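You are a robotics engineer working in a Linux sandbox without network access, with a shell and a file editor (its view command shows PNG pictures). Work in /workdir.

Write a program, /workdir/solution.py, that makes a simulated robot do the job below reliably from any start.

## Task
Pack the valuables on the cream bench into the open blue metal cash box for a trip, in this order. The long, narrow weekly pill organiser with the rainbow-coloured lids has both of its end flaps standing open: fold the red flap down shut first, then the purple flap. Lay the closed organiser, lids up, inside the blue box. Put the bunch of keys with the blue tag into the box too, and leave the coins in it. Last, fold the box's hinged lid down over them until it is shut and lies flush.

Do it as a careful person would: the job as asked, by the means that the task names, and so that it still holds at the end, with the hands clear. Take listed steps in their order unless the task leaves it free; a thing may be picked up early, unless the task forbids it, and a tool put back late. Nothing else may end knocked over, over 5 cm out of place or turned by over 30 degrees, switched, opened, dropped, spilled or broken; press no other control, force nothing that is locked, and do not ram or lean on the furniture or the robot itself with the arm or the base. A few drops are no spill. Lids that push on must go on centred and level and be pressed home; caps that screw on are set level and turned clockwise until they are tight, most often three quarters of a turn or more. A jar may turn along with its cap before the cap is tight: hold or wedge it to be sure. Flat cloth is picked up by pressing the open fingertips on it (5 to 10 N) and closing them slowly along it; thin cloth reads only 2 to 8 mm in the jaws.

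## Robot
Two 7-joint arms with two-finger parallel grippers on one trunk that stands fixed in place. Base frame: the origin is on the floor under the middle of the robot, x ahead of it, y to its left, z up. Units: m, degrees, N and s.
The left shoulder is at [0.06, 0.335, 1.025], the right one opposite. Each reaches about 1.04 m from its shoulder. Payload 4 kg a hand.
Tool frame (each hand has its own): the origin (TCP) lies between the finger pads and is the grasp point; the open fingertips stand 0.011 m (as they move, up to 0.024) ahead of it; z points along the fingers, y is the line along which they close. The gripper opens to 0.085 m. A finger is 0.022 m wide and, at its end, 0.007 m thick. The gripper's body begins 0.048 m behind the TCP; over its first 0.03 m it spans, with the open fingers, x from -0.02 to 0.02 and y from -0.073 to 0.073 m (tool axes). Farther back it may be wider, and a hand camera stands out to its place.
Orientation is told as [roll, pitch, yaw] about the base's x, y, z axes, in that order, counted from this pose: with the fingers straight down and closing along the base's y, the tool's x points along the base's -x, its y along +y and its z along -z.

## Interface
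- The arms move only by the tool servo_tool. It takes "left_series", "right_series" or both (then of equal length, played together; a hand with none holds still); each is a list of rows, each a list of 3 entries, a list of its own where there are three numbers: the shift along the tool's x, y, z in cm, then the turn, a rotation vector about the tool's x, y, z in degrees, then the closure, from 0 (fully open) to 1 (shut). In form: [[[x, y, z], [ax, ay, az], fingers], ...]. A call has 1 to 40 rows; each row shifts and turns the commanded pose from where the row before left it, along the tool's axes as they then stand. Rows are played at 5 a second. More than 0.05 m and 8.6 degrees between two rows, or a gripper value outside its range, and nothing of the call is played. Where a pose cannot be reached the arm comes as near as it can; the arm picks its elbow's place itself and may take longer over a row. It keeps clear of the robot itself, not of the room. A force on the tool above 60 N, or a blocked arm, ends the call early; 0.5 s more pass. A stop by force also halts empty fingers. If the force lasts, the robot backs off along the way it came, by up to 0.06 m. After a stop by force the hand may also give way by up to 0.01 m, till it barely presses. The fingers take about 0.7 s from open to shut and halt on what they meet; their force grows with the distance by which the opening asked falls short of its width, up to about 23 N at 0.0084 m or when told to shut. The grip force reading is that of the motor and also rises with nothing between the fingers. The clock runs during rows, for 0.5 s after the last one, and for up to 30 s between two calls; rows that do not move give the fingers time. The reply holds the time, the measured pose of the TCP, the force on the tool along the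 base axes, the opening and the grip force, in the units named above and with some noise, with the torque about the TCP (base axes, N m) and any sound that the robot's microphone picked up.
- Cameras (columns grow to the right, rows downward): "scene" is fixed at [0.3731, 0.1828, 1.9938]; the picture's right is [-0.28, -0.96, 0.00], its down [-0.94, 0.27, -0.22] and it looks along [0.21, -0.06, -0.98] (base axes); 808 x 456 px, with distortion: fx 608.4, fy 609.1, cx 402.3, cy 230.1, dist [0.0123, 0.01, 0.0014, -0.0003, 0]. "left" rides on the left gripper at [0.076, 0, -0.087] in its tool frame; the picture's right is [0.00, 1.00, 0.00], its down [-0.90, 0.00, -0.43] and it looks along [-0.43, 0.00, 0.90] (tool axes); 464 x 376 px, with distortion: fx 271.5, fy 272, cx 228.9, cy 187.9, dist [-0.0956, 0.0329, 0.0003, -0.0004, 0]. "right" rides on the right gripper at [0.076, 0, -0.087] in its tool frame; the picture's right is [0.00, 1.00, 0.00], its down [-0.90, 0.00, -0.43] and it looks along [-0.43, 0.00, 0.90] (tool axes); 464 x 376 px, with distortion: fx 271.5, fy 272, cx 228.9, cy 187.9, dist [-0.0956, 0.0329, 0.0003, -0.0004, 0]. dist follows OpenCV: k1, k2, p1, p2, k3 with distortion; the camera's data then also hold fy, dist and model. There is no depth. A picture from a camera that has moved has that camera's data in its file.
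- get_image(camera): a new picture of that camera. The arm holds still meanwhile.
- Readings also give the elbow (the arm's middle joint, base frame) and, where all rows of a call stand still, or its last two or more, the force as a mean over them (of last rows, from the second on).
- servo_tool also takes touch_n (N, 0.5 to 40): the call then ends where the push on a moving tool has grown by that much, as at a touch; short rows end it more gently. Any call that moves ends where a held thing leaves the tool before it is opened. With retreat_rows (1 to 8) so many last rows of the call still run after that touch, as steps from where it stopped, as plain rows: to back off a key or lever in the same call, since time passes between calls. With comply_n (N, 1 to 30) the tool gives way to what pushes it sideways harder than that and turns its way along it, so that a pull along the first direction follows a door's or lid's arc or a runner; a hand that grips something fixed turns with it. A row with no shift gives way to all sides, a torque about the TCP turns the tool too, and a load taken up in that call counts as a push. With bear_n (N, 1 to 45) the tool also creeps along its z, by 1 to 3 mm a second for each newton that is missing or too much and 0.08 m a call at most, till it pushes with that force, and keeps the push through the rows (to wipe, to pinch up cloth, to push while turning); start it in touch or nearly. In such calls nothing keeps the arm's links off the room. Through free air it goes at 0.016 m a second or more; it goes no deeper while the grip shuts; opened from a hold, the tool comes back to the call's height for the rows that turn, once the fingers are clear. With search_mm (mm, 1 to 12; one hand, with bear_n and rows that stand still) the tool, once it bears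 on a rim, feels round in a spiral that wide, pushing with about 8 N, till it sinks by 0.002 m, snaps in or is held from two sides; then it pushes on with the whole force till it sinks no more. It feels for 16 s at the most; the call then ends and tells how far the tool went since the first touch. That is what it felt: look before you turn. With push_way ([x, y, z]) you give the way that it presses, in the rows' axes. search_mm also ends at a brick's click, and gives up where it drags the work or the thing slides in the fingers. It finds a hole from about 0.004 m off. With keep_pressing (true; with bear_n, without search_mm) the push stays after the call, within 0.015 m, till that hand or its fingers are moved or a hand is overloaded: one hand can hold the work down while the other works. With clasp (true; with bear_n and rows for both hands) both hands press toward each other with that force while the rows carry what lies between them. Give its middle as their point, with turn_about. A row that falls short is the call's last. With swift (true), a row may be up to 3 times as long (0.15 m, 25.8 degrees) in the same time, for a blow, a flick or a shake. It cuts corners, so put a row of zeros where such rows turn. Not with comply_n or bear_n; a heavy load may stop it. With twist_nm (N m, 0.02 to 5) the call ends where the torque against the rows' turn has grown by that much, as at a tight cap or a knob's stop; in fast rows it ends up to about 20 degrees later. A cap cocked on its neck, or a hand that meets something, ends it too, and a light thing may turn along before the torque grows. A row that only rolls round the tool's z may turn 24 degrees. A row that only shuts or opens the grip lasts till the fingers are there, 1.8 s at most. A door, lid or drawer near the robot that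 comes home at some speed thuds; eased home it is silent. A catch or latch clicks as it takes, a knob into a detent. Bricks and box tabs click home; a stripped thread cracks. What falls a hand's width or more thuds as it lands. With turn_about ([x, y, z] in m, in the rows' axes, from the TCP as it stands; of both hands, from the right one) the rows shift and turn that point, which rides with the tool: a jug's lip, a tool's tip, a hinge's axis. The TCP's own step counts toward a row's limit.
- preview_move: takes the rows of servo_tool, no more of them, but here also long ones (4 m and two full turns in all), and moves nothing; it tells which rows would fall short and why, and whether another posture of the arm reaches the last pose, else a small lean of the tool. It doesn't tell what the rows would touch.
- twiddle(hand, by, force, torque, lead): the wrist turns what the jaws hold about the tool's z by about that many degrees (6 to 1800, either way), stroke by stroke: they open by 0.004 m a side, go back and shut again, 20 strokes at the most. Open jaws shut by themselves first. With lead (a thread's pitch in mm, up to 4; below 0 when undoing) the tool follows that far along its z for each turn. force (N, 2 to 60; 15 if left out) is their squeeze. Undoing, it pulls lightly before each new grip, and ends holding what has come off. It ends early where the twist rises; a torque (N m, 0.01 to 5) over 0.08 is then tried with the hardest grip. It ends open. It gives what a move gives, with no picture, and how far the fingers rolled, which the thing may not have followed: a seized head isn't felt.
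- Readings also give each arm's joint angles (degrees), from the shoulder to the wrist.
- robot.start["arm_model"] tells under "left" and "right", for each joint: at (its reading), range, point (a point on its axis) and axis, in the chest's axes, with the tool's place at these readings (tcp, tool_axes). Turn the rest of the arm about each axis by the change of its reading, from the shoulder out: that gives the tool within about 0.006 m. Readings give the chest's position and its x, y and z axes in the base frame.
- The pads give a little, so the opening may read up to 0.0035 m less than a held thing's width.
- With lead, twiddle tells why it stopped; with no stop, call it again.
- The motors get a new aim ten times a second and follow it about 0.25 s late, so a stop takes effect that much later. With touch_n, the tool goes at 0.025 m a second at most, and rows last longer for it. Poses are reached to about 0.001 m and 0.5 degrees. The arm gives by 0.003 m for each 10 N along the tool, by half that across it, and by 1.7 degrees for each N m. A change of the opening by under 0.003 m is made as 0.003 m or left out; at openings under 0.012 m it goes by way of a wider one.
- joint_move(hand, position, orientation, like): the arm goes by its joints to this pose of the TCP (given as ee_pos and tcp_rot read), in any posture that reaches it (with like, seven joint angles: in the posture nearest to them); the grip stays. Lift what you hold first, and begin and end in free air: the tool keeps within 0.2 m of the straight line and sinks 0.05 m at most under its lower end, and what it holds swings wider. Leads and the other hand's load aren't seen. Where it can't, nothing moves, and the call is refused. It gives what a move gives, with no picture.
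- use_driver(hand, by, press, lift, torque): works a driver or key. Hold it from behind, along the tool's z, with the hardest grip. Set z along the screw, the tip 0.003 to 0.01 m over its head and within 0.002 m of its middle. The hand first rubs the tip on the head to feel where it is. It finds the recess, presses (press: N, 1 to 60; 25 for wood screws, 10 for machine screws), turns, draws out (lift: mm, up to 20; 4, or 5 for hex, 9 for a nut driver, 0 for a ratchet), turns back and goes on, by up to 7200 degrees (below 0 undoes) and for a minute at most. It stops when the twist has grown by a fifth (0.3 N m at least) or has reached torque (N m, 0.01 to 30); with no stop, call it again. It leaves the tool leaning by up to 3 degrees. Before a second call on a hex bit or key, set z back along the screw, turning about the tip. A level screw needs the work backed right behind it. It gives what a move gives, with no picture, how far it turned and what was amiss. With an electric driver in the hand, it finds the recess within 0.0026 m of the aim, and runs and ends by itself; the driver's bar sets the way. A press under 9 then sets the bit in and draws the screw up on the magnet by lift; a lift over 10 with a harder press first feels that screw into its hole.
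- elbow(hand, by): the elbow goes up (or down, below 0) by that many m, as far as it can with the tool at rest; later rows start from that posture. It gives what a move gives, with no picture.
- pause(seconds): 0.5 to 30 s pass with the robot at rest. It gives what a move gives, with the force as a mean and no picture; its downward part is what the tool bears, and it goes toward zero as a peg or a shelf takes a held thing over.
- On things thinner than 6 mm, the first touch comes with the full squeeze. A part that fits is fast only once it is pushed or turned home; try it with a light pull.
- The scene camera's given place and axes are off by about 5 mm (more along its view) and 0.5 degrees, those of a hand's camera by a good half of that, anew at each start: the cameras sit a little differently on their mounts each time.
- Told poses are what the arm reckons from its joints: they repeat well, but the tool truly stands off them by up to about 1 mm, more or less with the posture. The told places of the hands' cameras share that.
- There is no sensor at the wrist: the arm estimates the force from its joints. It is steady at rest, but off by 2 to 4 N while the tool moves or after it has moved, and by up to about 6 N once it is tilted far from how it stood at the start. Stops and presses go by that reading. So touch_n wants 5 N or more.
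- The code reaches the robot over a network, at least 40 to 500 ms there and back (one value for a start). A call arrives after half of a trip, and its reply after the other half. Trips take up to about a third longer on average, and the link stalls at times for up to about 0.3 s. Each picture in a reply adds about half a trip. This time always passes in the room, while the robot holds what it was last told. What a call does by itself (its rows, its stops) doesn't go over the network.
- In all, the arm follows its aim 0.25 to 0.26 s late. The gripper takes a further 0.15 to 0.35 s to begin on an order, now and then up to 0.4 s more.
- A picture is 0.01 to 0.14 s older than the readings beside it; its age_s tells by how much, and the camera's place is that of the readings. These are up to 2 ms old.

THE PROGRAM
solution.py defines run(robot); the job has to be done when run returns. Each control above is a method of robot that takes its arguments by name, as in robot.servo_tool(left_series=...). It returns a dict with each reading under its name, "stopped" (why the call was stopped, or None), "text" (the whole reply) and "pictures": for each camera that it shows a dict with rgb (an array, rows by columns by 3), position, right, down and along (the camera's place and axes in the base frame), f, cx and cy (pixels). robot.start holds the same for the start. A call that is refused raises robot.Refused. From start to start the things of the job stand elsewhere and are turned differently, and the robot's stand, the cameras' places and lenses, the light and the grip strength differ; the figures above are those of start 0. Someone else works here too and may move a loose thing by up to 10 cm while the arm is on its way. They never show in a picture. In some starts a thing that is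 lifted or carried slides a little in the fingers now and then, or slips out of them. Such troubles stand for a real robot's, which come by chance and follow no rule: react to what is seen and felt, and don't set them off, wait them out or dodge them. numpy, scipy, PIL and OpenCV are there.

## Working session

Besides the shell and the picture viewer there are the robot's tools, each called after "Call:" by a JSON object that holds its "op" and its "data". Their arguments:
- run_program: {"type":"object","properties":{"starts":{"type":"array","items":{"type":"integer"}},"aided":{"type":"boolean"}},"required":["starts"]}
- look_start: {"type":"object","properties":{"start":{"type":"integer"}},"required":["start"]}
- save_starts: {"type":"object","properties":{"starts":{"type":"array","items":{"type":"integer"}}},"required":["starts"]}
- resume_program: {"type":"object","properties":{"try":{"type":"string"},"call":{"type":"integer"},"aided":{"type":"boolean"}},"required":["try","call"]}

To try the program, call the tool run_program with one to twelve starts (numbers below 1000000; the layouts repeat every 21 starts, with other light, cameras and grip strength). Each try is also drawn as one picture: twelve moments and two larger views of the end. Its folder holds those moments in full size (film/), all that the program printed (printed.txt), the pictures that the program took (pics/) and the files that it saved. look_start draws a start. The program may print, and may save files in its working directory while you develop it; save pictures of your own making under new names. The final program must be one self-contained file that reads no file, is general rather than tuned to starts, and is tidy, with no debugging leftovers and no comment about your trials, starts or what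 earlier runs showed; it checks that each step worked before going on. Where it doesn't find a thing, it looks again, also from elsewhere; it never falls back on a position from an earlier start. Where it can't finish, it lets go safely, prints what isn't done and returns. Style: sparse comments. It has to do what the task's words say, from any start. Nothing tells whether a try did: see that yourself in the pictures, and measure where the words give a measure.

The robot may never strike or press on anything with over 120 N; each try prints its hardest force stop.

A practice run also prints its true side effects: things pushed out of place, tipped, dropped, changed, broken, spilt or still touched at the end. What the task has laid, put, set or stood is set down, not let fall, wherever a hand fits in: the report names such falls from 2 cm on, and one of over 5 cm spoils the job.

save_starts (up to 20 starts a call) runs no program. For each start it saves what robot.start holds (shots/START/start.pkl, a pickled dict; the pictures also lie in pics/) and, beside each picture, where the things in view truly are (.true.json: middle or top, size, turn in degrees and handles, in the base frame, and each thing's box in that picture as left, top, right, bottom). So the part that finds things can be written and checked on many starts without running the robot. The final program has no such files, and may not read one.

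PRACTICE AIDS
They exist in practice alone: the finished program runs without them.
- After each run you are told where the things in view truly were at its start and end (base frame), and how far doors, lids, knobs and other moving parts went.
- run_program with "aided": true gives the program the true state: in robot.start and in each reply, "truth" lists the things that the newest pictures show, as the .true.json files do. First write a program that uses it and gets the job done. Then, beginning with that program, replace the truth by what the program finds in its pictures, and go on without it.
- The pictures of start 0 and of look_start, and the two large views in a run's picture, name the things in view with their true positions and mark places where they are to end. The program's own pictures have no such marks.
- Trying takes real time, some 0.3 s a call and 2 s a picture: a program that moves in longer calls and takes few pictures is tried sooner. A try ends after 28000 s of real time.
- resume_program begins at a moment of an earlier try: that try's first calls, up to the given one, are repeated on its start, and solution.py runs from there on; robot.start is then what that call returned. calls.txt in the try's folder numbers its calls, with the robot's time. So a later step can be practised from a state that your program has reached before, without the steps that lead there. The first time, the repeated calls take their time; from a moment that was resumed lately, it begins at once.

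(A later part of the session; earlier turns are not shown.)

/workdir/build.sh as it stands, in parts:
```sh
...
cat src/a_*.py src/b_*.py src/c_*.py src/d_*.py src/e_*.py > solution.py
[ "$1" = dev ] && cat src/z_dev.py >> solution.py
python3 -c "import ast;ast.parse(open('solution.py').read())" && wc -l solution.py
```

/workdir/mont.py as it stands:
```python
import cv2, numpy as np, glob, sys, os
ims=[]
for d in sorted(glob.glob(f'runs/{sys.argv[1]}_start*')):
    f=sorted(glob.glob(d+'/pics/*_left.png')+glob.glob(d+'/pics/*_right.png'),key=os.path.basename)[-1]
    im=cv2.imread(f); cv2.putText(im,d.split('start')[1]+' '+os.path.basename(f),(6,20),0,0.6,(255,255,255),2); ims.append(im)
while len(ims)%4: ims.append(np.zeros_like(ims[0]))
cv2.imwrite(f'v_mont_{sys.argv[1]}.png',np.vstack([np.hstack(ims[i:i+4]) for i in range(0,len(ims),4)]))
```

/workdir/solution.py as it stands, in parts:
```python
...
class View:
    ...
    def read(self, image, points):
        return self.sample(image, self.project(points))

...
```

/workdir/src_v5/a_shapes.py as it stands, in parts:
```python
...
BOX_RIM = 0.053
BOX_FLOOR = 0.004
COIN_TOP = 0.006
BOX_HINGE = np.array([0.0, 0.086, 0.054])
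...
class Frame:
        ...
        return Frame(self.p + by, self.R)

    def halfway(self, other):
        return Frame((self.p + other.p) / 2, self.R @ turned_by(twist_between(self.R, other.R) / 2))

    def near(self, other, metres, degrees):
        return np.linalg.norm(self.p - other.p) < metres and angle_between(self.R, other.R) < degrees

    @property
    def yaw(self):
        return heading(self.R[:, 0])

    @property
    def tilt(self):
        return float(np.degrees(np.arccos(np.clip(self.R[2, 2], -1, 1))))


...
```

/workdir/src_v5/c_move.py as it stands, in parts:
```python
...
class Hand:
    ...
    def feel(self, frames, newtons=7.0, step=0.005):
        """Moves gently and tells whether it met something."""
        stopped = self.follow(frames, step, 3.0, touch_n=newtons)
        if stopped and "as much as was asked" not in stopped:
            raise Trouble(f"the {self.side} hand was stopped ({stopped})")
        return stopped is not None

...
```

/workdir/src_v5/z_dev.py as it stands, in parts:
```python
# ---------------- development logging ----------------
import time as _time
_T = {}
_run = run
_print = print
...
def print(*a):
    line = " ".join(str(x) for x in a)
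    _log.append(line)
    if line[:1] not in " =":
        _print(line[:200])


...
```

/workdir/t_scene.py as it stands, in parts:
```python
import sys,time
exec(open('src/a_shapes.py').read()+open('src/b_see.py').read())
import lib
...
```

Call:
{"op": "resume_program", "data": {"try": "035_start208", "call": 60, "aided": true}}

```text
start 208: the program ran to its end; ended at 181 s after 21 calls; force stops 0; side effects: keys is still touched; picture: runs/036_start208/film.png
truly, at the start (base frame, m): monday lid of the pill box middle [0.689, 0.263, 0.858], turned to 110.0 degrees (shut 0.0, open 110.0); sunday lid of the pill box middle [0.513, 0.292, 0.858], turned to 110.0 degrees (shut 0.0, open 110.0); weekly pill box middle [0.605, 0.304, 0.821], turned 171.0 degrees; cash box top [0.618, -0.116, 0.814], turned -112.0 degrees; bunch of keys middle [0.727, -0.519, 0.813], turned 34.0 degrees; cash box lid middle [0.739, -0.165, 0.944], turned to 105.0 degrees (shut 0.0, open 105.0); coin middle [0.593, -0.138, 0.815], turned 158.0 degrees; coin middle [0.604, -0.11, 0.815], turned 158.0 degrees; cash box middle [0.618, -0.116, 0.836], turned -112.0 degrees; coin middle [0.615, -0.083, 0.815], turned 158.0 degrees; coin middle [0.621, -0.149, 0.815], turned 158.0 degrees; coin middle [0.632, -0.122, 0.815], turned 158.0 degrees; coin middle [0.643, -0.094, 0.815], turned 158.0 degrees
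truly, at the end (base frame, m): monday lid of the pill box middle [0.632, -0.025, 0.84], turned to -0.0 degrees (shut 0.0, open 110.0); sunday lid of the pill box middle [0.568, -0.192, 0.84], turned to -0.0 degrees (shut 0.0, open 110.0); weekly pill box middle [0.604, -0.11, 0.827], turned -111.0 degrees; cash box top [0.618, -0.116, 0.814], turned -112.0 degrees; bunch of keys middle [0.668, -0.092, 0.888], turned 67.0 degrees; cash box lid middle [0.739, -0.165, 0.944], turned to 105.0 degrees (shut 0.0, open 105.0); wednesday lid of the pill box middle [0.61, -0.081, 0.84], turned to -0.0 degrees (shut 0.0, open 110.0); tuesday lid of the pill box middle [0.621, -0.053, 0.84], turned to -0.0 degrees (shut 0.0, open 110.0); coin middle [0.643, -0.094, 0.815], turned 160.0 degrees; thursday lid of the pill box middle [0.6, -0.108, 0.84], turned to -0.0 degrees (shut 0.0, open 110.0); cash box middle [0.618, -0.116, 0.836], turned -112.0 degrees; coin middle [0.63, -0.121, 0.815], turned 157.0 degrees; friday lid of the pill box middle [0.589, -0.136, 0.84], turned to -0.0 degrees (shut 0.0, open 110.0); coin middle [0.621, -0.149, 0.815], turned 158.0 degrees; saturday lid of the pill box middle [0.579, -0.164, 0.84], turned to -0.0 degrees (shut 0.0, open 110.0); pestle middle [0.82, -0.09, 0.89], turned -90.0 degrees
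truly, parts that move: monday lid of the pill box turns from 0 (shut) to 110 (open) degrees: 110 at the start, -0 to 110 on the way, -0 at the end; sunday lid of the pill box turns from 0 (shut) to 110 (open) degrees: 110 at the start, -0 to 110 on the way, -0 at the end; cash box lid turns from 0 (shut) to 105 (open) degrees: 105 at the start, 105 to 105 on the way, 105 at the end; saturday lid of the pill box turns from 0 (shut) to 110 (open) degrees: -0 at the start, -0 to -0 on the way, -0 at the end; friday lid of the pill box turns from 0 (shut) to 110 (open) degrees: -0 at the start, -0 to -0 on the way, -0 at the end; thursday lid of the pill box turns from 0 (shut) to 110 (open) degrees: -0 at the start, -0 to -0 on the way, -0 at the end; wednesday lid of the pill box turns from 0 (shut) to 110 (open) degrees: -0 at the start, -0 to -0 on the way, -0 at the end; tuesday lid of the pill box turns from 0 (shut) to 110 (open) degrees: -0 at the start, -0 to -0 on the way, -0 at the end
start [ 0.6664 -0.0917  0.902 ] (-21.499118499015882, array([-5.88572737,  0.06824579])) 0.0699
0.004 [ 0.6668 -0.0908  0.8329] 1.8 0.0699  | stopped in row 20 (right hand): the force on the tool changed by as much as was asked; the ([0.668, -0.091, 0.82], 5, [0.813, 0.827])
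0.004 [ 0.6663 -0.091   0.8326] 1.4 0.0699  | stopped in row 20 (right hand): the force on the tool changed by as much as was asked; the ([0.667, -0.091, 0.82], 3, [0.814, 0.826])
0.002 [ 0.6661 -0.0911  0.8329] 2.3 0.0699  | stopped in row 13 (right hand): the force on the tool changed by as much as was asked; the ([0.667, -0.091, 0.82], 3, [0.815, 0.826])
0.002 [ 0.6659 -0.0926  0.8326] 4.1 0.0699  | stopped in row 12 (right hand): the force on the tool changed by as much as was asked; the ([0.667, -0.092, 0.82], 3, [0.815, 0.826])
0.004 [ 0.6658 -0.091   0.8331] 1.0 0.0699  | stopped in row 20 (right hand): the force on the tool changed by as much as was asked; the ([0.667, -0.091, 0.82], 2, [0.815, 0.826])
0.002 [ 0.6657 -0.092   0.8328] 1.3 0.0699  | stopped in row 12 (right hand): the force on the tool changed by as much as was asked; the ([0.667, -0.092, 0.821], 2, [0.815, 0.826])
```

```bash
cd /workdir && python3 - <<'EOF'
s=open('src/c_move.py').read()
old='if stopped and "as much as was asked" not in stopped:'
assert old in s
open('src/c_move.py','w').write(s.replace(old,'if stopped and "force on the tool" not in stopped:'))
s=open('src/a_shapes.py').read()
s=s.replace('BOX_FLOOR = 0.004\n','')
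old='''
    @property
    def tilt(self):
        return float(np.degrees(np.arccos(np.clip(self.R[2, 2], -1, 1))))
'''
assert old in s
open('src/a_shapes.py','w').write(s.replace(old,''))
s=open('src/z_dev.py').read()
s=s.replace("import time as _time\n","import time as _time\nFrame.tilt = property(lambda f: float(np.degrees(np.arccos(np.clip(f.R[2, 2], -1, 1)))))\n")
open('src/z_dev.py','w').write(s)
EOF
./build.sh; grep -n "tilt\b\|BOX_FLOOR" solution.py; diff final_v1.py solution.py; cp solution.py final_v2.py; md5sum solution.py; python3 -c "import solution; print('imports ok')"
```

```text
1484 solution.py
30d29
< BOX_FLOOR = 0.004
113,116d111
<     @property
<     def tilt(self):
<         return float(np.degrees(np.arccos(np.clip(self.R[2, 2], -1, 1))))
< 
899c894
<         if stopped and "as much as was asked" not in stopped:
---
>         if stopped and "force on the tool" not in stopped:
18d3fa40f49a9e84aae3b3eda198fdcf  solution.py
imports ok
```

Call:
{"op": "run_program", "data": {"starts": [296,297,298,299,300,301,302,303,304,305,309,314], "aided": false}}

```text
start 296: the program ran to its end; ended at 253 s after 92 calls; force stops 0; side effects: none; picture: runs/037_start296/film.png
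truly, at the start (base frame, m): monday lid of the pill box middle [0.729, 0.432, 0.858], turned to 110.0 degrees (shut 0.0, open 110.0); sunday lid of the pill box middle [0.58, 0.529, 0.858], turned to 110.0 degrees (shut 0.0, open 110.0); weekly pill box middle [0.669, 0.503, 0.821], turned 147.0 degrees; cash box top [0.641, 0.023, 0.814], turned 8.0 degrees; bunch of keys middle [0.669, -0.273, 0.813], turned 155.0 degrees; cash box lid middle [0.623, 0.152, 0.944], turned to 105.0 degrees (shut 0.0, open 105.0); coin middle [0.613, 0.004, 0.815], turned -82.0 degrees; coin middle [0.609, 0.034, 0.815], turned -82.0 degrees; cash box middle [0.641, 0.023, 0.836], turned 8.0 degrees; saturday lid of the pill box middle [0.621, 0.539, 0.834], turned to -0.0 degrees (shut 0.0, open 110.0); coin middle [0.643, 0.008, 0.815], turned -82.0 degrees; coin middle [0.639, 0.038, 0.815], turned -82.0 degrees; friday lid of the pill box middle [0.646, 0.523, 0.834], turned to -0.0 degrees (shut 0.0, open 110.0); coin middle [0.673, 0.012, 0.815], turned -82.0 degrees; coin middle [0.669, 0.042, 0.815], turned -82.0 degrees; thursday lid of the pill box middle [0.671, 0.506, 0.834], turned to -0.0 degrees (shut 0.0, open 110.0)
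truly, at the end (base frame, m): monday lid of the pill box middle [0.556, -0.008, 0.84], turned to -0.0 degrees (shut 0.0, open 110.0); sunday lid of the pill box middle [0.733, 0.016, 0.84], turned to -0.0 degrees (shut 0.0, open 110.0); weekly pill box middle [0.644, 0.008, 0.827], turned 8.0 degrees; cash box top [0.641, 0.023, 0.814], turned 8.0 degrees; cash box lid middle [0.641, 0.021, 0.886], turned to -0.0 degrees (shut 0.0, open 105.0)
truly, parts that move: monday lid of the pill box turns from 0 (shut) to 110 (open) degrees: 110 at the start, -0 to 110 on the way, -0 at the end; sunday lid of the pill box turns from 0 (shut) to 110 (open) degrees: 110 at the start, -0 to 110 on the way, -0 at the end; cash box lid turns from 0 (shut) to 105 (open) degrees: 105 at the start, -0 to 105 on the way, -0 at the end; saturday lid of the pill box turns from 0 (shut) to 110 (open) degrees: -0 at the start, -0 to -0 on the way, -0 at the end; friday lid of the pill box turns from 0 (shut) to 110 (open) degrees: -0 at the start, -0 to -0 on the way, -0 at the end; thursday lid of the pill box turns from 0 (shut) to 110 (open) degrees: -0 at the start, -0 to -0 on the way, -0 at the end; wednesday lid of the pill box turns from 0 (shut) to 110 (open) degrees: -0 at the start, -0 to -0 on the way, -0 at the end; tuesday lid of the pill box turns from 0 (shut) to 110 (open) degrees: -0 at the start, -0 to -0 on the way, -0 at the end
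The box is packed and shut.

start 297: the program ran to its end; ended at 252 s after 94 calls; force stops 0; side effects: none; picture: runs/037_start297/film.png
truly, at the start (base frame, m): monday lid of the pill box middle [0.81, 0.467, 0.858], turned to 110.0 degrees (shut 0.0, open 110.0); sunday lid of the pill box middle [0.67, 0.357, 0.858], turned to 110.0 degrees (shut 0.0, open 110.0); weekly pill box middle [0.723, 0.433, 0.821], turned -142.0 degrees; cash box top [0.717, -0.05, 0.814], turned -89.0 degrees; bunch of keys middle [0.714, -0.382, 0.813], turned -84.0 degrees; cash box lid middle [0.847, -0.047, 0.944], turned to 105.0 degrees (shut 0.0, open 105.0); coin middle [0.702, -0.05, 0.815], turned -179.0 degrees; coin middle [0.703, -0.08, 0.815], turned -179.0 degrees; coin middle [0.702, -0.02, 0.815], turned -179.0 degrees; cash box middle [0.717, -0.05, 0.836], turned -89.0 degrees; coin middle [0.733, -0.05, 0.815], turned -179.0 degrees; coin middle [0.733, -0.08, 0.815], turned -179.0 degrees; coin middle [0.732, -0.02, 0.815], turned -179.0 degrees
truly, at the end (base frame, m): monday lid of the pill box middle [0.706, -0.138, 0.84], turned to -0.0 degrees (shut 0.0, open 110.0); sunday lid of the pill box middle [0.702, 0.04, 0.84], turned to -0.0 degrees (shut 0.0, open 110.0); weekly pill box middle [0.7, -0.049, 0.827], turned 91.0 degrees; cash box top [0.717, -0.05, 0.814], turned -89.0 degrees; cash box lid middle [0.715, -0.05, 0.886], turned to -0.0 degrees (shut 0.0, open 105.0)
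truly, parts that move: monday lid of the pill box turns from 0 (shut) to 110 (open) degrees: 110 at the start, -0 to 110 on the way, -0 at the end; sunday lid of the pill box turns from 0 (shut) to 110 (open) degrees: 110 at the start, -0 to 110 on the way, -0 at the end; cash box lid turns from 0 (shut) to 105 (open) degrees: 105 at the start, -0 to 105 on the way, -0 at the end; saturday lid of the pill box turns from 0 (shut) to 110 (open) degrees: -0 at the start, -0 to -0 on the way, -0 at the end; friday lid of the pill box turns from 0 (shut) to 110 (open) degrees: -0 at the start, -0 to -0 on the way, -0 at the end; thursday lid of the pill box turns from 0 (shut) to 110 (open) degrees: -0 at the start, -0 to -0 on the way, -0 at the end; wednesday lid of the pill box turns from 0 (shut) to 110 (open) degrees: -0 at the start, -0 to -0 on the way, -0 at the end; tuesday lid of the pill box turns from 0 (shut) to 110 (open) degrees: -0 at the start, -0 to -0 on the way, -0 at the end
The box is packed and shut.

start 298: the program ran to its end; ended at 502 s after 170 calls; force stops 0; side effects: none; picture: runs/037_start298/film.png
truly, at the start (base frame, m): monday lid of the pill box middle [0.715, 0.529, 0.858], turned to 110.0 degrees (shut 0.0, open 110.0); sunday lid of the pill box middle [0.548, 0.466, 0.858], turned to 110.0 degrees (shut 0.0, open 110.0); weekly pill box middle [0.622, 0.523, 0.821], turned -159.0 degrees; cash box top [0.626, 0.007, 0.814], turned 103.0 degrees; bunch of keys middle [0.737, -0.461, 0.813], turned -106.0 degrees; cash box lid middle [0.499, -0.022, 0.944], turned to 105.0 degrees (shut 0.0, open 105.0); cash box middle [0.626, 0.007, 0.836], turned 103.0 degrees; coin middle [0.611, 0.004, 0.815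], turned 13.0 degrees; coin middle [0.605, 0.033, 0.815], turned 13.0 degrees; coin middle [0.618, -0.026, 0.815], turned 13.0 degrees; coin middle [0.641, 0.01, 0.815], turned 13.0 degrees; coin middle [0.634, 0.039, 0.815], turned 13.0 degrees; coin middle [0.647, -0.019, 0.815], turned 13.0 degrees; pestle middle [0.82, 0.01, 0.89], turned -90.0 degrees
truly, at the end (base frame, m): monday lid of the pill box middle [0.62, 0.098, 0.84], turned to -0.0 degrees (shut 0.0, open 110.0); sunday lid of the pill box middle [0.659, -0.076, 0.84], turned to -0.0 degrees (shut 0.0, open 110.0); weekly pill box middle [0.644, 0.012, 0.827], turned -77.0 degrees; cash box top [0.624, 0.006, 0.814], turned 102.0 degrees; bunch of keys middle [0.582, -0.004, 0.817], turned -78.0 degrees; cash box lid middle [0.627, 0.007, 0.886], turned to -0.0 degrees (shut 0.0, open 105.0)
truly, parts that move: monday lid of the pill box turns from 0 (shut) to 110 (open) degrees: 110 at the start, -0 to 110 on the way, -0 at the end; sunday lid of the pill box turns from 0 (shut) to 110 (open) degrees: 110 at the start, -0 to 110 on the way, -0 at the end; cash box lid turns from 0 (shut) to 105 (open) degrees: 105 at the start, -0 to 105 on the way, -0 at the end; saturday lid of the pill box turns from 0 (shut) to 110 (open) degrees: -0 at the start, -0 to -0 on the way, -0 at the end; friday lid of the pill box turns from 0 (shut) to 110 (open) degrees: -0 at the start, -0 to -0 on the way, -0 at the end; thursday lid of the pill box turns from 0 (shut) to 110 (open) degrees: -0 at the start, -0 to -0 on the way, -0 at the end; wednesday lid of the pill box turns from 0 (shut) to 110 (open) degrees: -0 at the start, -0 to -0 on the way, -0 at the end; tuesday lid of the pill box turns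 from 0 (shut) to 110 (open) degrees: -0 at the start, -0 to -0 on the way, -0 at the end
While laying the organiser in the box: it slipped from the fingers.
While putting the keys into the box: it slipped from the fingers.
While putting the keys into the box: it slipped from the fingers.
The box is packed and shut.

start 299: the program ran to its end; ended at 270 s after 107 calls; force stops 0; side effects: none; picture: runs/037_start299/film.png
truly, at the start (base frame, m): monday lid of the pill box middle [0.581, 0.325, 0.858], turned to 110.0 degrees (shut 0.0, open 110.0); sunday lid of the pill box middle [0.688, 0.182, 0.858], turned to 110.0 degrees (shut 0.0, open 110.0); weekly pill box middle [0.613, 0.238, 0.821], turned -53.0 degrees; cash box top [0.62, -0.113, 0.814], turned -91.0 degrees; bunch of keys middle [0.602, -0.298, 0.813], turned -29.0 degrees; cash box lid middle [0.75, -0.116, 0.944], turned to 105.0 degrees (shut 0.0, open 105.0); tuesday lid of the pill box middle [0.574, 0.283, 0.834], turned to -0.0 degrees (shut 0.0, open 110.0); wednesday lid of the pill box middle [0.592, 0.259, 0.834], turned to -0.0 degrees (shut 0.0, open 110.0); thursday lid of the pill box middle [0.61, 0.235, 0.834], turned to -0.0 degrees (shut 0.0, open 110.0); friday lid of the pill box middle [0.628, 0.212, 0.834], turned to -0.0 degrees (shut 0.0, open 110.0); coin middle [0.606, -0.083, 0.815], turned 179.0 degrees; coin middle [0.605, -0.113, 0.815], turned 179.0 degrees; saturday lid of the pill box middle [0.645, 0.188, 0.834], turned to -0.0 degrees (shut 0.0, open 110.0); cash box middle [0.62, -0.113, 0.836], turned -91.0 degrees; coin middle [0.604, -0.143, 0.815], turned 179.0 degrees; coin middle [0.636, -0.083, 0.815], turned 179.0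 degrees
truly, at the end (base frame, m): monday lid of the pill box middle [0.604, -0.2, 0.84], turned to -0.0 degrees (shut 0.0, open 110.0); sunday lid of the pill box middle [0.611, -0.022, 0.84], turned to -0.0 degrees (shut 0.0, open 110.0); weekly pill box middle [0.603, -0.111, 0.827], turned 88.0 degrees; cash box top [0.622, -0.113, 0.814], turned -92.0 degrees; bunch of keys middle [0.664, -0.111, 0.817], turned 86.0 degrees; cash box lid middle [0.619, -0.113, 0.886], turned to -0.0 degrees (shut 0.0, open 105.0)
truly, parts that move: monday lid of the pill box turns from 0 (shut) to 110 (open) degrees: 110 at the start, -0 to 110 on the way, -0 at the end; sunday lid of the pill box turns from 0 (shut) to 110 (open) degrees: 110 at the start, -0 to 110 on the way, -0 at the end; cash box lid turns from 0 (shut) to 105 (open) degrees: 105 at the start, -0 to 105 on the way, -0 at the end; tuesday lid of the pill box turns from 0 (shut) to 110 (open) degrees: -0 at the start, -0 to -0 on the way, -0 at the end; wednesday lid of the pill box turns from 0 (shut) to 110 (open) degrees: -0 at the start, -0 to -0 on the way, -0 at the end; thursday lid of the pill box turns from 0 (shut) to 110 (open) degrees: -0 at the start, -0 to -0 on the way, -0 at the end; friday lid of the pill box turns from 0 (shut) to 110 (open) degrees: -0 at the start, -0 to -0 on the way, -0 at the end; saturday lid of the pill box turns from 0 (shut) to 110 (open) degrees: -0 at the start, -0 to -0 on the way, -0 at the end
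While laying the organiser in the box: it slipped from the fingers.
The box is packed and shut.

start 300: the program ran to its end; ended at 362 s after 137 calls; force stops 0; side effects: none; picture: runs/037_start300/film.png
truly, at the start (base frame, m): monday lid of the pill box middle [0.618, 0.366, 0.858], turned to 110.0 degrees (shut 0.0, open 110.0); sunday lid of the pill box middle [0.65, 0.541, 0.858], turned to 110.0 degrees (shut 0.0, open 110.0); weekly pill box middle [0.66, 0.449, 0.821], turned 80.0 degrees; cash box top [0.634, 0.027, 0.814], turned -63.0 degrees; bunch of keys middle [0.693, -0.483, 0.813], turned -150.0 degrees; cash box lid middle [0.75, 0.085, 0.944], turned to 105.0 degrees (shut 0.0, open 105.0); coin middle [0.607, 0.047, 0.815], turned -153.0 degrees; cash box middle [0.634, 0.027, 0.836], turned -63.0 degrees; coin middle [0.621, 0.02, 0.815], turned -153.0 degrees; coin middle [0.634, -0.007, 0.815], turned -153.0 degrees; coin middle [0.634, 0.06, 0.815], turned -153.0 degrees; coin middle [0.647, 0.034, 0.815], turned -153.0 degrees; coin middle [0.661, 0.007, 0.815], turned -153.0 degrees; pestle middle [0.82, -0.04, 0.89], turned -90.0 degrees
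truly, at the end (base frame, m): monday lid of the pill box middle [0.66, -0.061, 0.84], turned to -0.0 degrees (shut 0.0, open 110.0); sunday lid of the pill box middle [0.58, 0.097, 0.84], turned to -0.0 degrees (shut 0.0, open 110.0); weekly pill box middle [0.616, 0.016, 0.827], turned 117.0 degrees; cash box top [0.634, 0.027, 0.814], turned -63.0 degrees; cash box lid middle [0.632, 0.026, 0.886], turned to -0.0 degrees (shut 0.0, open 105.0)
truly, parts that move: monday lid of the pill box turns from 0 (shut) to 110 (open) degrees: 110 at the start, -0 to 110 on the way, -0 at the end; sunday lid of the pill box turns from 0 (shut) to 110 (open) degrees: 110 at the start, -0 to 110 on the way, -0 at the end; cash box lid turns from 0 (shut) to 105 (open) degrees: 105 at the start, -0 to 105 on the way, -0 at the end; tuesday lid of the pill box turns from 0 (shut) to 110 (open) degrees: -0 at the start, -0 to -0 on the way, -0 at the end; wednesday lid of the pill box turns from 0 (shut) to 110 (open) degrees: -0 at the start, -0 to -0 on the way, -0 at the end; thursday lid of the pill box turns from 0 (shut) to 110 (open) degrees: -0 at the start, -0 to -0 on the way, -0 at the end; friday lid of the pill box turns from 0 (shut) to 110 (open) degrees: -0 at the start, -0 to -0 on the way, -0 at the end; saturday lid of the pill box turns from 0 (shut) to 110 (open) degrees: -0 at the start, -0 to -0 on the way, -0 at the end
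While putting the keys into the box: the fingers did not close on it.
The box is packed and shut.

start 301: the program ran to its end; ended at 371 s after 143 calls; force stops 0; side effects: none; picture: runs/037_start301/film.png
truly, at the start (base frame, m): monday lid of the pill box middle [0.574, 0.403, 0.858], turned to 110.0 degrees (shut 0.0, open 110.0); sunday lid of the pill box middle [0.638, 0.569, 0.858], turned to 110.0 degrees (shut 0.0, open 110.0); weekly pill box middle [0.631, 0.476, 0.821], turned 69.0 degrees; cash box top [0.656, 0.025, 0.814], turned 82.0 degrees; bunch of keys middle [0.697, -0.315, 0.813], turned 63.0 degrees; cash box lid middle [0.527, 0.042, 0.944], turned to 105.0 degrees (shut 0.0, open 105.0); coin middle [0.637, -0.003, 0.815], turned -8.0 degrees; cash box middle [0.656, 0.025, 0.836], turned 82.0 degrees; coin middle [0.641, 0.027, 0.815], turned -8.0 degrees; coin middle [0.645, 0.057, 0.815], turned -8.0 degrees; coin middle [0.667, -0.007, 0.815], turned -8.0 degrees; coin middle [0.671, 0.023, 0.815], turned -8.0 degrees; coin middle [0.675, 0.053, 0.815], turned -8.0 degrees; pestle middle [0.82, 0.01, 0.89], turned -90.0 degrees
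truly, at the end (base frame, m): monday lid of the pill box middle [0.66, -0.064, 0.84], turned to -0.0 degrees (shut 0.0, open 110.0); sunday lid of the pill box middle [0.684, 0.112, 0.84], turned to -0.0 degrees (shut 0.0, open 110.0); weekly pill box middle [0.668, 0.025, 0.827], turned 82.0 degrees; cash box top [0.654, 0.025, 0.814], turned 82.0 degrees; bunch of keys middle [0.606, -0.005, 0.817], turned -99.0 degrees; cash box lid middle [0.656, 0.024, 0.886], turned to -0.0 degrees (shut 0.0, open 105.0)
truly, parts that move: monday lid of the pill box turns from 0 (shut) to 110 (open) degrees: 110 at the start, -0 to 110 on the way, -0 at the end; sunday lid of the pill box turns from 0 (shut) to 110 (open) degrees: 110 at the start, -0 to 110 on the way, -0 at the end; cash box lid turns from 0 (shut) to 105 (open) degrees: 105 at the start, -0 to 105 on the way, -0 at the end; tuesday lid of the pill box turns from 0 (shut) to 110 (open) degrees: -0 at the start, -0 to -0 on the way, -0 at the end; wednesday lid of the pill box turns from 0 (shut) to 110 (open) degrees: -0 at the start, -0 to -0 on the way, -0 at the end; thursday lid of the pill box turns from 0 (shut) to 110 (open) degrees: -0 at the start, -0 to -0 on the way, -0 at the end; friday lid of the pill box turns from 0 (shut) to 110 (open) degrees: -0 at the start, -0 to -0 on the way, -0 at the end; saturday lid of the pill box turns from 0 (shut) to 110 (open) degrees: -0 at the start, -0 to -0 on the way, -0 at the end
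While laying the organiser in the box: it slipped from the fingers.
While laying the organiser in the box: it slipped from the fingers.
While laying the organiser in the box: it slipped from the fingers.
The box is packed and shut.

start 302: the program ran to its end; ended at 231 s after 88 calls; force stops 0; side effects: none; picture: runs/037_start302/film.png
truly, at the start (base frame, m): monday lid of the pill box middle [0.754, 0.317, 0.858], turned to 110.0 degrees (shut 0.0, open 110.0); sunday lid of the pill box middle [0.76, 0.139, 0.858], turned to 110.0 degrees (shut 0.0, open 110.0); weekly pill box middle [0.73, 0.227, 0.821], turned -88.0 degrees; cash box top [0.627, -0.042, 0.814], turned 104.0 degrees; bunch of keys middle [0.709, -0.308, 0.813], turned 16.0 degrees; cash box lid middle [0.501, -0.073, 0.944], turned to 105.0 degrees (shut 0.0, open 105.0); coin middle [0.605, -0.016, 0.815], turned 14.0 degrees; coin middle [0.612, -0.046, 0.815], turned 14.0 degrees; coin middle [0.62, -0.075, 0.815], turned 14.0 degrees; cash box middle [0.627, -0.042, 0.836], turned 104.0 degrees; coin middle [0.634, -0.009, 0.815], turned 14.0 degrees; coin middle [0.642, -0.038, 0.815], turned 14.0 degrees; coin middle [0.649, -0.068, 0.815], turned 14.0 degrees
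truly, at the end (base frame, m): monday lid of the pill box middle [0.623, 0.047, 0.84], turned to -0.0 degrees (shut 0.0, open 110.0); sunday lid of the pill box middle [0.666, -0.126, 0.84], turned to -0.0 degrees (shut 0.0, open 110.0); weekly pill box middle [0.649, -0.038, 0.827], turned -76.0 degrees; cash box top [0.627, -0.042, 0.814], turned 104.0 degrees; cash box lid middle [0.629, -0.041, 0.886], turned to -0.0 degrees (shut 0.0, open 105.0)
truly, parts that move: monday lid of the pill box turns from 0 (shut) to 110 (open) degrees: 110 at the start, -0 to 110 on the way, -0 at the end; sunday lid of the pill box turns from 0 (shut) to 110 (open) degrees: 110 at the start, -0 to 110 on the way, -0 at the end; cash box lid turns from 0 (shut) to 105 (open) degrees: 105 at the start, -0 to 105 on the way, -0 at the end; friday lid of the pill box turns from 0 (shut) to 110 (open) degrees: -0 at the start, -0 to -0 on the way, -0 at the end; saturday lid of the pill box turns from 0 (shut) to 110 (open) degrees: -0 at the start, -0 to -0 on the way, -0 at the end; thursday lid of the pill box turns from 0 (shut) to 110 (open) degrees: -0 at the start, -0 to -0 on the way, -0 at the end; wednesday lid of the pill box turns from 0 (shut) to 110 (open) degrees: -0 at the start, -0 to -0 on the way, -0 at the end; tuesday lid of the pill box turns from 0 (shut) to 110 (open) degrees: -0 at the start, -0 to -0 on the way, -0 at the end
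The box is packed and shut.

start 303: the program ran to its end; ended at 215 s after 90 calls; force stops 0; side effects: none; picture: runs/037_start303/film.png
truly, at the start (base frame, m): monday lid of the pill box middle [0.644, 0.33, 0.858], turned to 110.0 degrees (shut 0.0, open 110.0); sunday lid of the pill box middle [0.688, 0.503, 0.858], turned to 110.0 degrees (shut 0.0, open 110.0); weekly pill box middle [0.692, 0.41, 0.821], turned 76.0 degrees; cash box top [0.631, -0.075, 0.814], turned -58.0 degrees; bunch of keys middle [0.6, -0.484, 0.813], turned -13.0 degrees; cash box lid middle [0.742, -0.007, 0.944], turned to 105.0 degrees (shut 0.0, open 105.0); coin middle [0.602, -0.058, 0.815], turned -148.0 degrees; coin middle [0.618, -0.083, 0.815], turned -148.0 degrees; cash box middle [0.631, -0.075, 0.836], turned -58.0 degrees; coin middle [0.628, -0.042, 0.815], turned -148.0 degrees; coin middle [0.634, -0.109, 0.815], turned -148.0 degrees; coin middle [0.644, -0.067, 0.815], turned -148.0 degrees; coin middle [0.66, -0.093, 0.815], turned -148.0 degrees
truly, at the end (base frame, m): monday lid of the pill box middle [0.662, -0.158, 0.84], turned to -0.0 degrees (shut 0.0, open 110.0); sunday lid of the pill box middle [0.569, -0.006, 0.84], turned to -0.0 degrees (shut 0.0, open 110.0); weekly pill box middle [0.612, -0.084, 0.827], turned 121.0 degrees; cash box top [0.631, -0.075, 0.814], turned -58.0 degrees; cash box lid middle [0.629, -0.076, 0.886], turned to -0.0 degrees (shut 0.0, open 105.0)
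truly, parts that move: monday lid of the pill box turns from 0 (shut) to 110 (open) degrees: 110 at the start, -0 to 110 on the way, -0 at the end; sunday lid of the pill box turns from 0 (shut) to 110 (open) degrees: 110 at the start, -0 to 110 on the way, -0 at the end; cash box lid turns from 0 (shut) to 105 (open) degrees: 105 at the start, -0 to 105 on the way, -0 at the end; friday lid of the pill box turns from 0 (shut) to 110 (open) degrees: -0 at the start, -0 to -0 on the way, -0 at the end; saturday lid of the pill box turns from 0 (shut) to 110 (open) degrees: -0 at the start, -0 to -0 on the way, -0 at the end; thursday lid of the pill box turns from 0 (shut) to 110 (open) degrees: -0 at the start, -0 to -0 on the way, -0 at the end; wednesday lid of the pill box turns from 0 (shut) to 110 (open) degrees: -0 at the start, -0 to -0 on the way, -0 at the end; tuesday lid of the pill box turns from 0 (shut) to 110 (open) degrees: -0 at the start, -0 to -0 on the way, -0 at the end
The box is packed and shut.

start 304: the program ran to its end; ended at 255 s after 90 calls; force stops 0; side effects: none; picture: runs/037_start304/film.png
truly, at the start (base frame, m): monday lid of the pill box middle [0.711, 0.479, 0.858], turned to 110.0 degrees (shut 0.0, open 110.0); sunday lid of the pill box middle [0.712, 0.301, 0.858], turned to 110.0 degrees (shut 0.0, open 110.0); weekly pill box middle [0.685, 0.39, 0.821], turned -90.0 degrees; cash box top [0.667, -0.05, 0.814], turned -89.0 degrees; bunch of keys middle [0.567, -0.229, 0.813], turned -6.0 degrees; cash box lid middle [0.797, -0.047, 0.944], turned to 105.0 degrees (shut 0.0, open 105.0); coin middle [0.652, -0.02, 0.815], turned -179.0 degrees; coin middle [0.652, -0.05, 0.815], turned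 -179.0 degrees; cash box middle [0.667, -0.05, 0.836], turned -89.0 degrees; coin middle [0.653, -0.08, 0.815], turned -179.0 degrees; coin middle [0.682, -0.02, 0.815], turned -179.0 degrees; coin middle [0.683, -0.05, 0.815], turned -179.0 degrees; coin middle [0.683, -0.08, 0.815], turned -179.0 degrees
truly, at the end (base frame, m): monday lid of the pill box middle [0.648, -0.138, 0.84], turned to -0.0 degrees (shut 0.0, open 110.0); sunday lid of the pill box middle [0.645, 0.04, 0.84], turned to -0.0 degrees (shut 0.0, open 110.0); weekly pill box middle [0.643, -0.049, 0.827], turned 91.0 degrees; cash box top [0.667, -0.05, 0.814], turned -89.0 degrees; bunch of keys middle [0.704, -0.048, 0.817], turned 90.0 degrees; cash box lid middle [0.665, -0.05, 0.886], turned to -0.0 degrees (shut 0.0, open 105.0)
truly, parts that move: monday lid of the pill box turns from 0 (shut) to 110 (open) degrees: 110 at the start, -0 to 110 on the way, -0 at the end; sunday lid of the pill box turns from 0 (shut) to 110 (open) degrees: 110 at the start, -0 to 110 on the way, -0 at the end; cash box lid turns from 0 (shut) to 105 (open) degrees: 105 at the start, -0 to 105 on the way, -0 at the end; tuesday lid of the pill box turns from 0 (shut) to 110 (open) degrees: -0 at the start, -0 to -0 on the way, -0 at the end; wednesday lid of the pill box turns from 0 (shut) to 110 (open) degrees: -0 at the start, -0 to -0 on the way, -0 at the end; thursday lid of the pill box turns from 0 (shut) to 110 (open) degrees: -0 at the start, -0 to -0 on the way, -0 at the end; friday lid of the pill box turns from 0 (shut) to 110 (open) degrees: -0 at the start, -0 to -0 on the way, -0 at the end; saturday lid of the pill box turns from 0 (shut) to 110 (open) degrees: -0 at the start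, -0 to -0 on the way, -0 at the end
The box is packed and shut.

start 305: the program ran to its end; ended at 223 s after 92 calls; force stops 0; side effects: none; picture: runs/037_start305/film.png
truly, at the start (base frame, m): monday lid of the pill box middle [0.54, 0.14, 0.858], turned to 110.0 degrees (shut 0.0, open 110.0); sunday lid of the pill box middle [0.522, 0.317, 0.858], turned to 110.0 degrees (shut 0.0, open 110.0); weekly pill box middle [0.558, 0.231, 0.821], turned 96.0 degrees; cash box top [0.624, -0.067, 0.814], turned -46.0 degrees; bunch of keys middle [0.605, -0.578, 0.813], turned 89.0 degrees; cash box lid middle [0.717, 0.024, 0.944], turned to 105.0 degrees (shut 0.0, open 105.0); coin middle [0.592, -0.056, 0.815], turned -136.0 degrees; coin middle [0.613, -0.078, 0.815], turned -136.0 degrees; cash box middle [0.624, -0.067, 0.836], turned -46.0 degrees; coin middle [0.634, -0.099, 0.815], turned -136.0 degrees; coin middle [0.614, -0.035, 0.815], turned -136.0 degrees; coin middle [0.635, -0.057, 0.815], turned -136.0 degrees; coin middle [0.656, -0.078, 0.815], turned -136.0 degrees; wednesday lid of the pill box middle [0.565, 0.202, 0.834], turned to -0.0 degrees (shut 0.0, open 110.0); thursday lid of the pill box middle [0.562, 0.231, 0.834], turned to -0.0 degrees (shut 0.0, open 110.0); tuesday lid of the pill box middle [0.568, 0.172, 0.834], turned to -0.0 degrees (shut 0.0, open 110.0)
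truly, at the end (base frame, m): monday lid of the pill box middle [0.673, -0.14, 0.84], turned to -0.0 degrees (shut 0.0, open 110.0); sunday lid of the pill box middle [0.549, -0.013, 0.84], turned to -0.0 degrees (shut 0.0, open 110.0); weekly pill box middle [0.608, -0.079, 0.827], turned 134.0 degrees; cash box top [0.624, -0.068, 0.814], turned -46.0 degrees; cash box lid middle [0.622, -0.069, 0.886], turned to -0.0 degrees (shut 0.0, open 105.0)
truly, parts that move: monday lid of the pill box turns from 0 (shut) to 110 (open) degrees: 110 at the start, -0 to 110 on the way, -0 at the end; sunday lid of the pill box turns from 0 (shut) to 110 (open) degrees: 110 at the start, -0 to 110 on the way, -0 at the end; cash box lid turns from 0 (shut) to 105 (open) degrees: 105 at the start, -0 to 105 on the way, -0 at the end; wednesday lid of the pill box turns from 0 (shut) to 110 (open) degrees: -0 at the start, -0 to -0 on the way, -0 at the end; thursday lid of the pill box turns from 0 (shut) to 110 (open) degrees: -0 at the start, -0 to -0 on the way, -0 at the end; tuesday lid of the pill box turns from 0 (shut) to 110 (open) degrees: -0 at the start, -0 to -0 on the way, -0 at the end; saturday lid of the pill box turns from 0 (shut) to 110 (open) degrees: -0 at the start, -0 to -0 on the way, -0 at the end; friday lid of the pill box turns from 0 (shut) to 110 (open) degrees: -0 at the start, -0 to -0 on the way, -0 at the end
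The box is packed and shut.

start 309: the program ran to its end; ended at 242 s after 96 calls; force stops 0; side effects: none; picture: runs/037_start309/film.png
truly, at the start (base frame, m): monday lid of the pill box middle [0.504, 0.308, 0.858], turned to 110.0 degrees (shut 0.0, open 110.0); sunday lid of the pill box middle [0.628, 0.437, 0.858], turned to 110.0 degrees (shut 0.0, open 110.0); weekly pill box middle [0.585, 0.354, 0.821], turned 46.0 degrees; cash box top [0.634, -0.023, 0.814], turned -15.0 degrees; bunch of keys middle [0.574, -0.234, 0.813], turned 56.0 degrees; cash box lid middle [0.668, 0.102, 0.944], turned to 105.0 degrees (shut 0.0, open 105.0); coin middle [0.601, -0.03, 0.815], turned -105.0 degrees; coin middle [0.609, -0.001, 0.815], turned -105.0 degrees; cash box middle [0.634, -0.023, 0.836], turned -15.0 degrees; coin middle [0.63, -0.038, 0.815], turned -105.0 degrees; coin middle [0.638, -0.009, 0.815], turned -105.0 degrees; tuesday lid of the pill box middle [0.547, 0.308, 0.834], turned to -0.0 degrees (shut 0.0, open 110.0); coin middle [0.659, -0.045, 0.815], turned -105.0 degrees; wednesday lid of the pill box middle [0.567, 0.33, 0.834], turned to -0.0 degrees (shut 0.0, open 110.0); coin middle [0.667, -0.016, 0.815], turned -105.0 degrees
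truly, at the end (base frame, m): monday lid of the pill box middle [0.716, -0.064, 0.84], turned to -0.0 degrees (shut 0.0, open 110.0); sunday lid of the pill box middle [0.544, -0.016, 0.84], turned to -0.0 degrees (shut 0.0, open 110.0); weekly pill box middle [0.629, -0.044, 0.827], turned 164.0 degrees; cash box top [0.634, -0.023, 0.814], turned -15.0 degrees; cash box lid middle [0.633, -0.025, 0.886], turned to -0.0 degrees (shut 0.0, open 105.0)
truly, parts that move: monday lid of the pill box turns from 0 (shut) to 110 (open) degrees: 110 at the start, -0 to 110 on the way, -0 at the end; sunday lid of the pill box turns from 0 (shut) to 110 (open) degrees: 110 at the start, -0 to 110 on the way, -0 at the end; cash box lid turns from 0 (shut) to 105 (open) degrees: 105 at the start, -0 to 105 on the way, -0 at the end; tuesday lid of the pill box turns from 0 (shut) to 110 (open) degrees: -0 at the start, -0 to -0 on the way, -0 at the end; wednesday lid of the pill box turns from 0 (shut) to 110 (open) degrees: -0 at the start, -0 to -0 on the way, -0 at the end; thursday lid of the pill box turns from 0 (shut) to 110 (open) degrees: -0 at the start, -0 to -0 on the way, -0 at the end; friday lid of the pill box turns from 0 (shut) to 110 (open) degrees: -0 at the start, -0 to -0 on the way, -0 at the end; saturday lid of the pill box turns from 0 (shut) to 110 (open) degrees: -0 at the start, -0 to -0 on the way, -0 at the end
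The box is packed and shut.

start 314: the program ran to its end; ended at 230 s after 89 calls; force stops 1, the hardest at 60 N; side effects: none; picture: runs/037_start314/film.png
truly, at the start (base frame, m): monday lid of the pill box middle [0.661, 0.123, 0.858], turned to 110.0 degrees (shut 0.0, open 110.0); sunday lid of the pill box middle [0.543, 0.256, 0.858], turned to 110.0 degrees (shut 0.0, open 110.0); weekly pill box middle [0.622, 0.207, 0.821], turned 132.0 degrees; cash box top [0.635, -0.062, 0.814], turned 5.0 degrees; bunch of keys middle [0.656, -0.535, 0.813], turned -9.0 degrees; cash box lid middle [0.623, 0.067, 0.944], turned to 105.0 degrees (shut 0.0, open 105.0); coin middle [0.607, -0.08, 0.815], turned -85.0 degrees; coin middle [0.604, -0.05, 0.815], turned -85.0 degrees; cash box middle [0.635, -0.062, 0.836], turned 5.0 degrees; saturday lid of the pill box middle [0.586, 0.254, 0.834], turned to -0.0 degrees (shut 0.0, open 110.0)
truly, at the end (base frame, m): monday lid of the pill box middle [0.727, -0.071, 0.84], turned to -0.0 degrees (shut 0.0, open 110.0); sunday lid of the pill box middle [0.55, -0.089, 0.84], turned to -0.0 degrees (shut 0.0, open 110.0); weekly pill box middle [0.639, -0.084, 0.827], turned -174.0 degrees; cash box top [0.635, -0.062, 0.814], turned 5.0 degrees; cash box lid middle [0.635, -0.064, 0.886], turned to -0.0 degrees (shut 0.0, open 105.0)
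truly, parts that move: monday lid of the pill box turns from 0 (shut) to 110 (open) degrees: 110 at the start, -0 to 110 on the way, -0 at the end; sunday lid of the pill box turns from 0 (shut) to 110 (open) degrees: 110 at the start, -0 to 110 on the way, -0 at the end; cash box lid turns from 0 (shut) to 105 (open) degrees: 105 at the start, -0 to 105 on the way, -0 at the end; saturday lid of the pill box turns from 0 (shut) to 110 (open) degrees: -0 at the start, -0 to -0 on the way, -0 at the end; friday lid of the pill box turns from 0 (shut) to 110 (open) degrees: -0 at the start, -0 to -0 on the way, -0 at the end; thursday lid of the pill box turns from 0 (shut) to 110 (open) degrees: -0 at the start, -0 to -0 on the way, -0 at the end; wednesday lid of the pill box turns from 0 (shut) to 110 (open) degrees: -0 at the start, -0 to -0 on the way, -0 at the end; tuesday lid of the pill box turns from 0 (shut) to 110 (open) degrees: -0 at the start, -0 to -0 on the way, -0 at the end
The box is packed and shut.
```

```bash
cd /workdir && md5sum solution.py final_v2.py && cat mont.py && python3 mont.py 037 && ls -la v_mont_037.png
```

```text
18d3fa40f49a9e84aae3b3eda198fdcf  solution.py
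18d3fa40f49a9e84aae3b3eda198fdcf  final_v2.py
import cv2, numpy as np, glob, sys, os
ims=[]
for d in sorted(glob.glob(f'runs/{sys.argv[1]}_start*')):
    f=sorted(glob.glob(d+'/pics/*_left.png')+glob.glob(d+'/pics/*_right.png'),key=os.path.basename)[-1]
    im=cv2.imread(f); cv2.putText(im,d.split('start')[1]+' '+os.path.basename(f),(6,20),0,0.6,(255,255,255),2); ims.append(im)
while len(ims)%4: ims.append(np.zeros_like(ims[0]))
cv2.imwrite(f'v_mont_{sys.argv[1]}.png',np.vstack([np.hstack(ims[i:i+4]) for i in range(0,len(ims),4)]))
-rw-r--r-- 1 agent agent 3027096 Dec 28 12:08 v_mont_037.png
```

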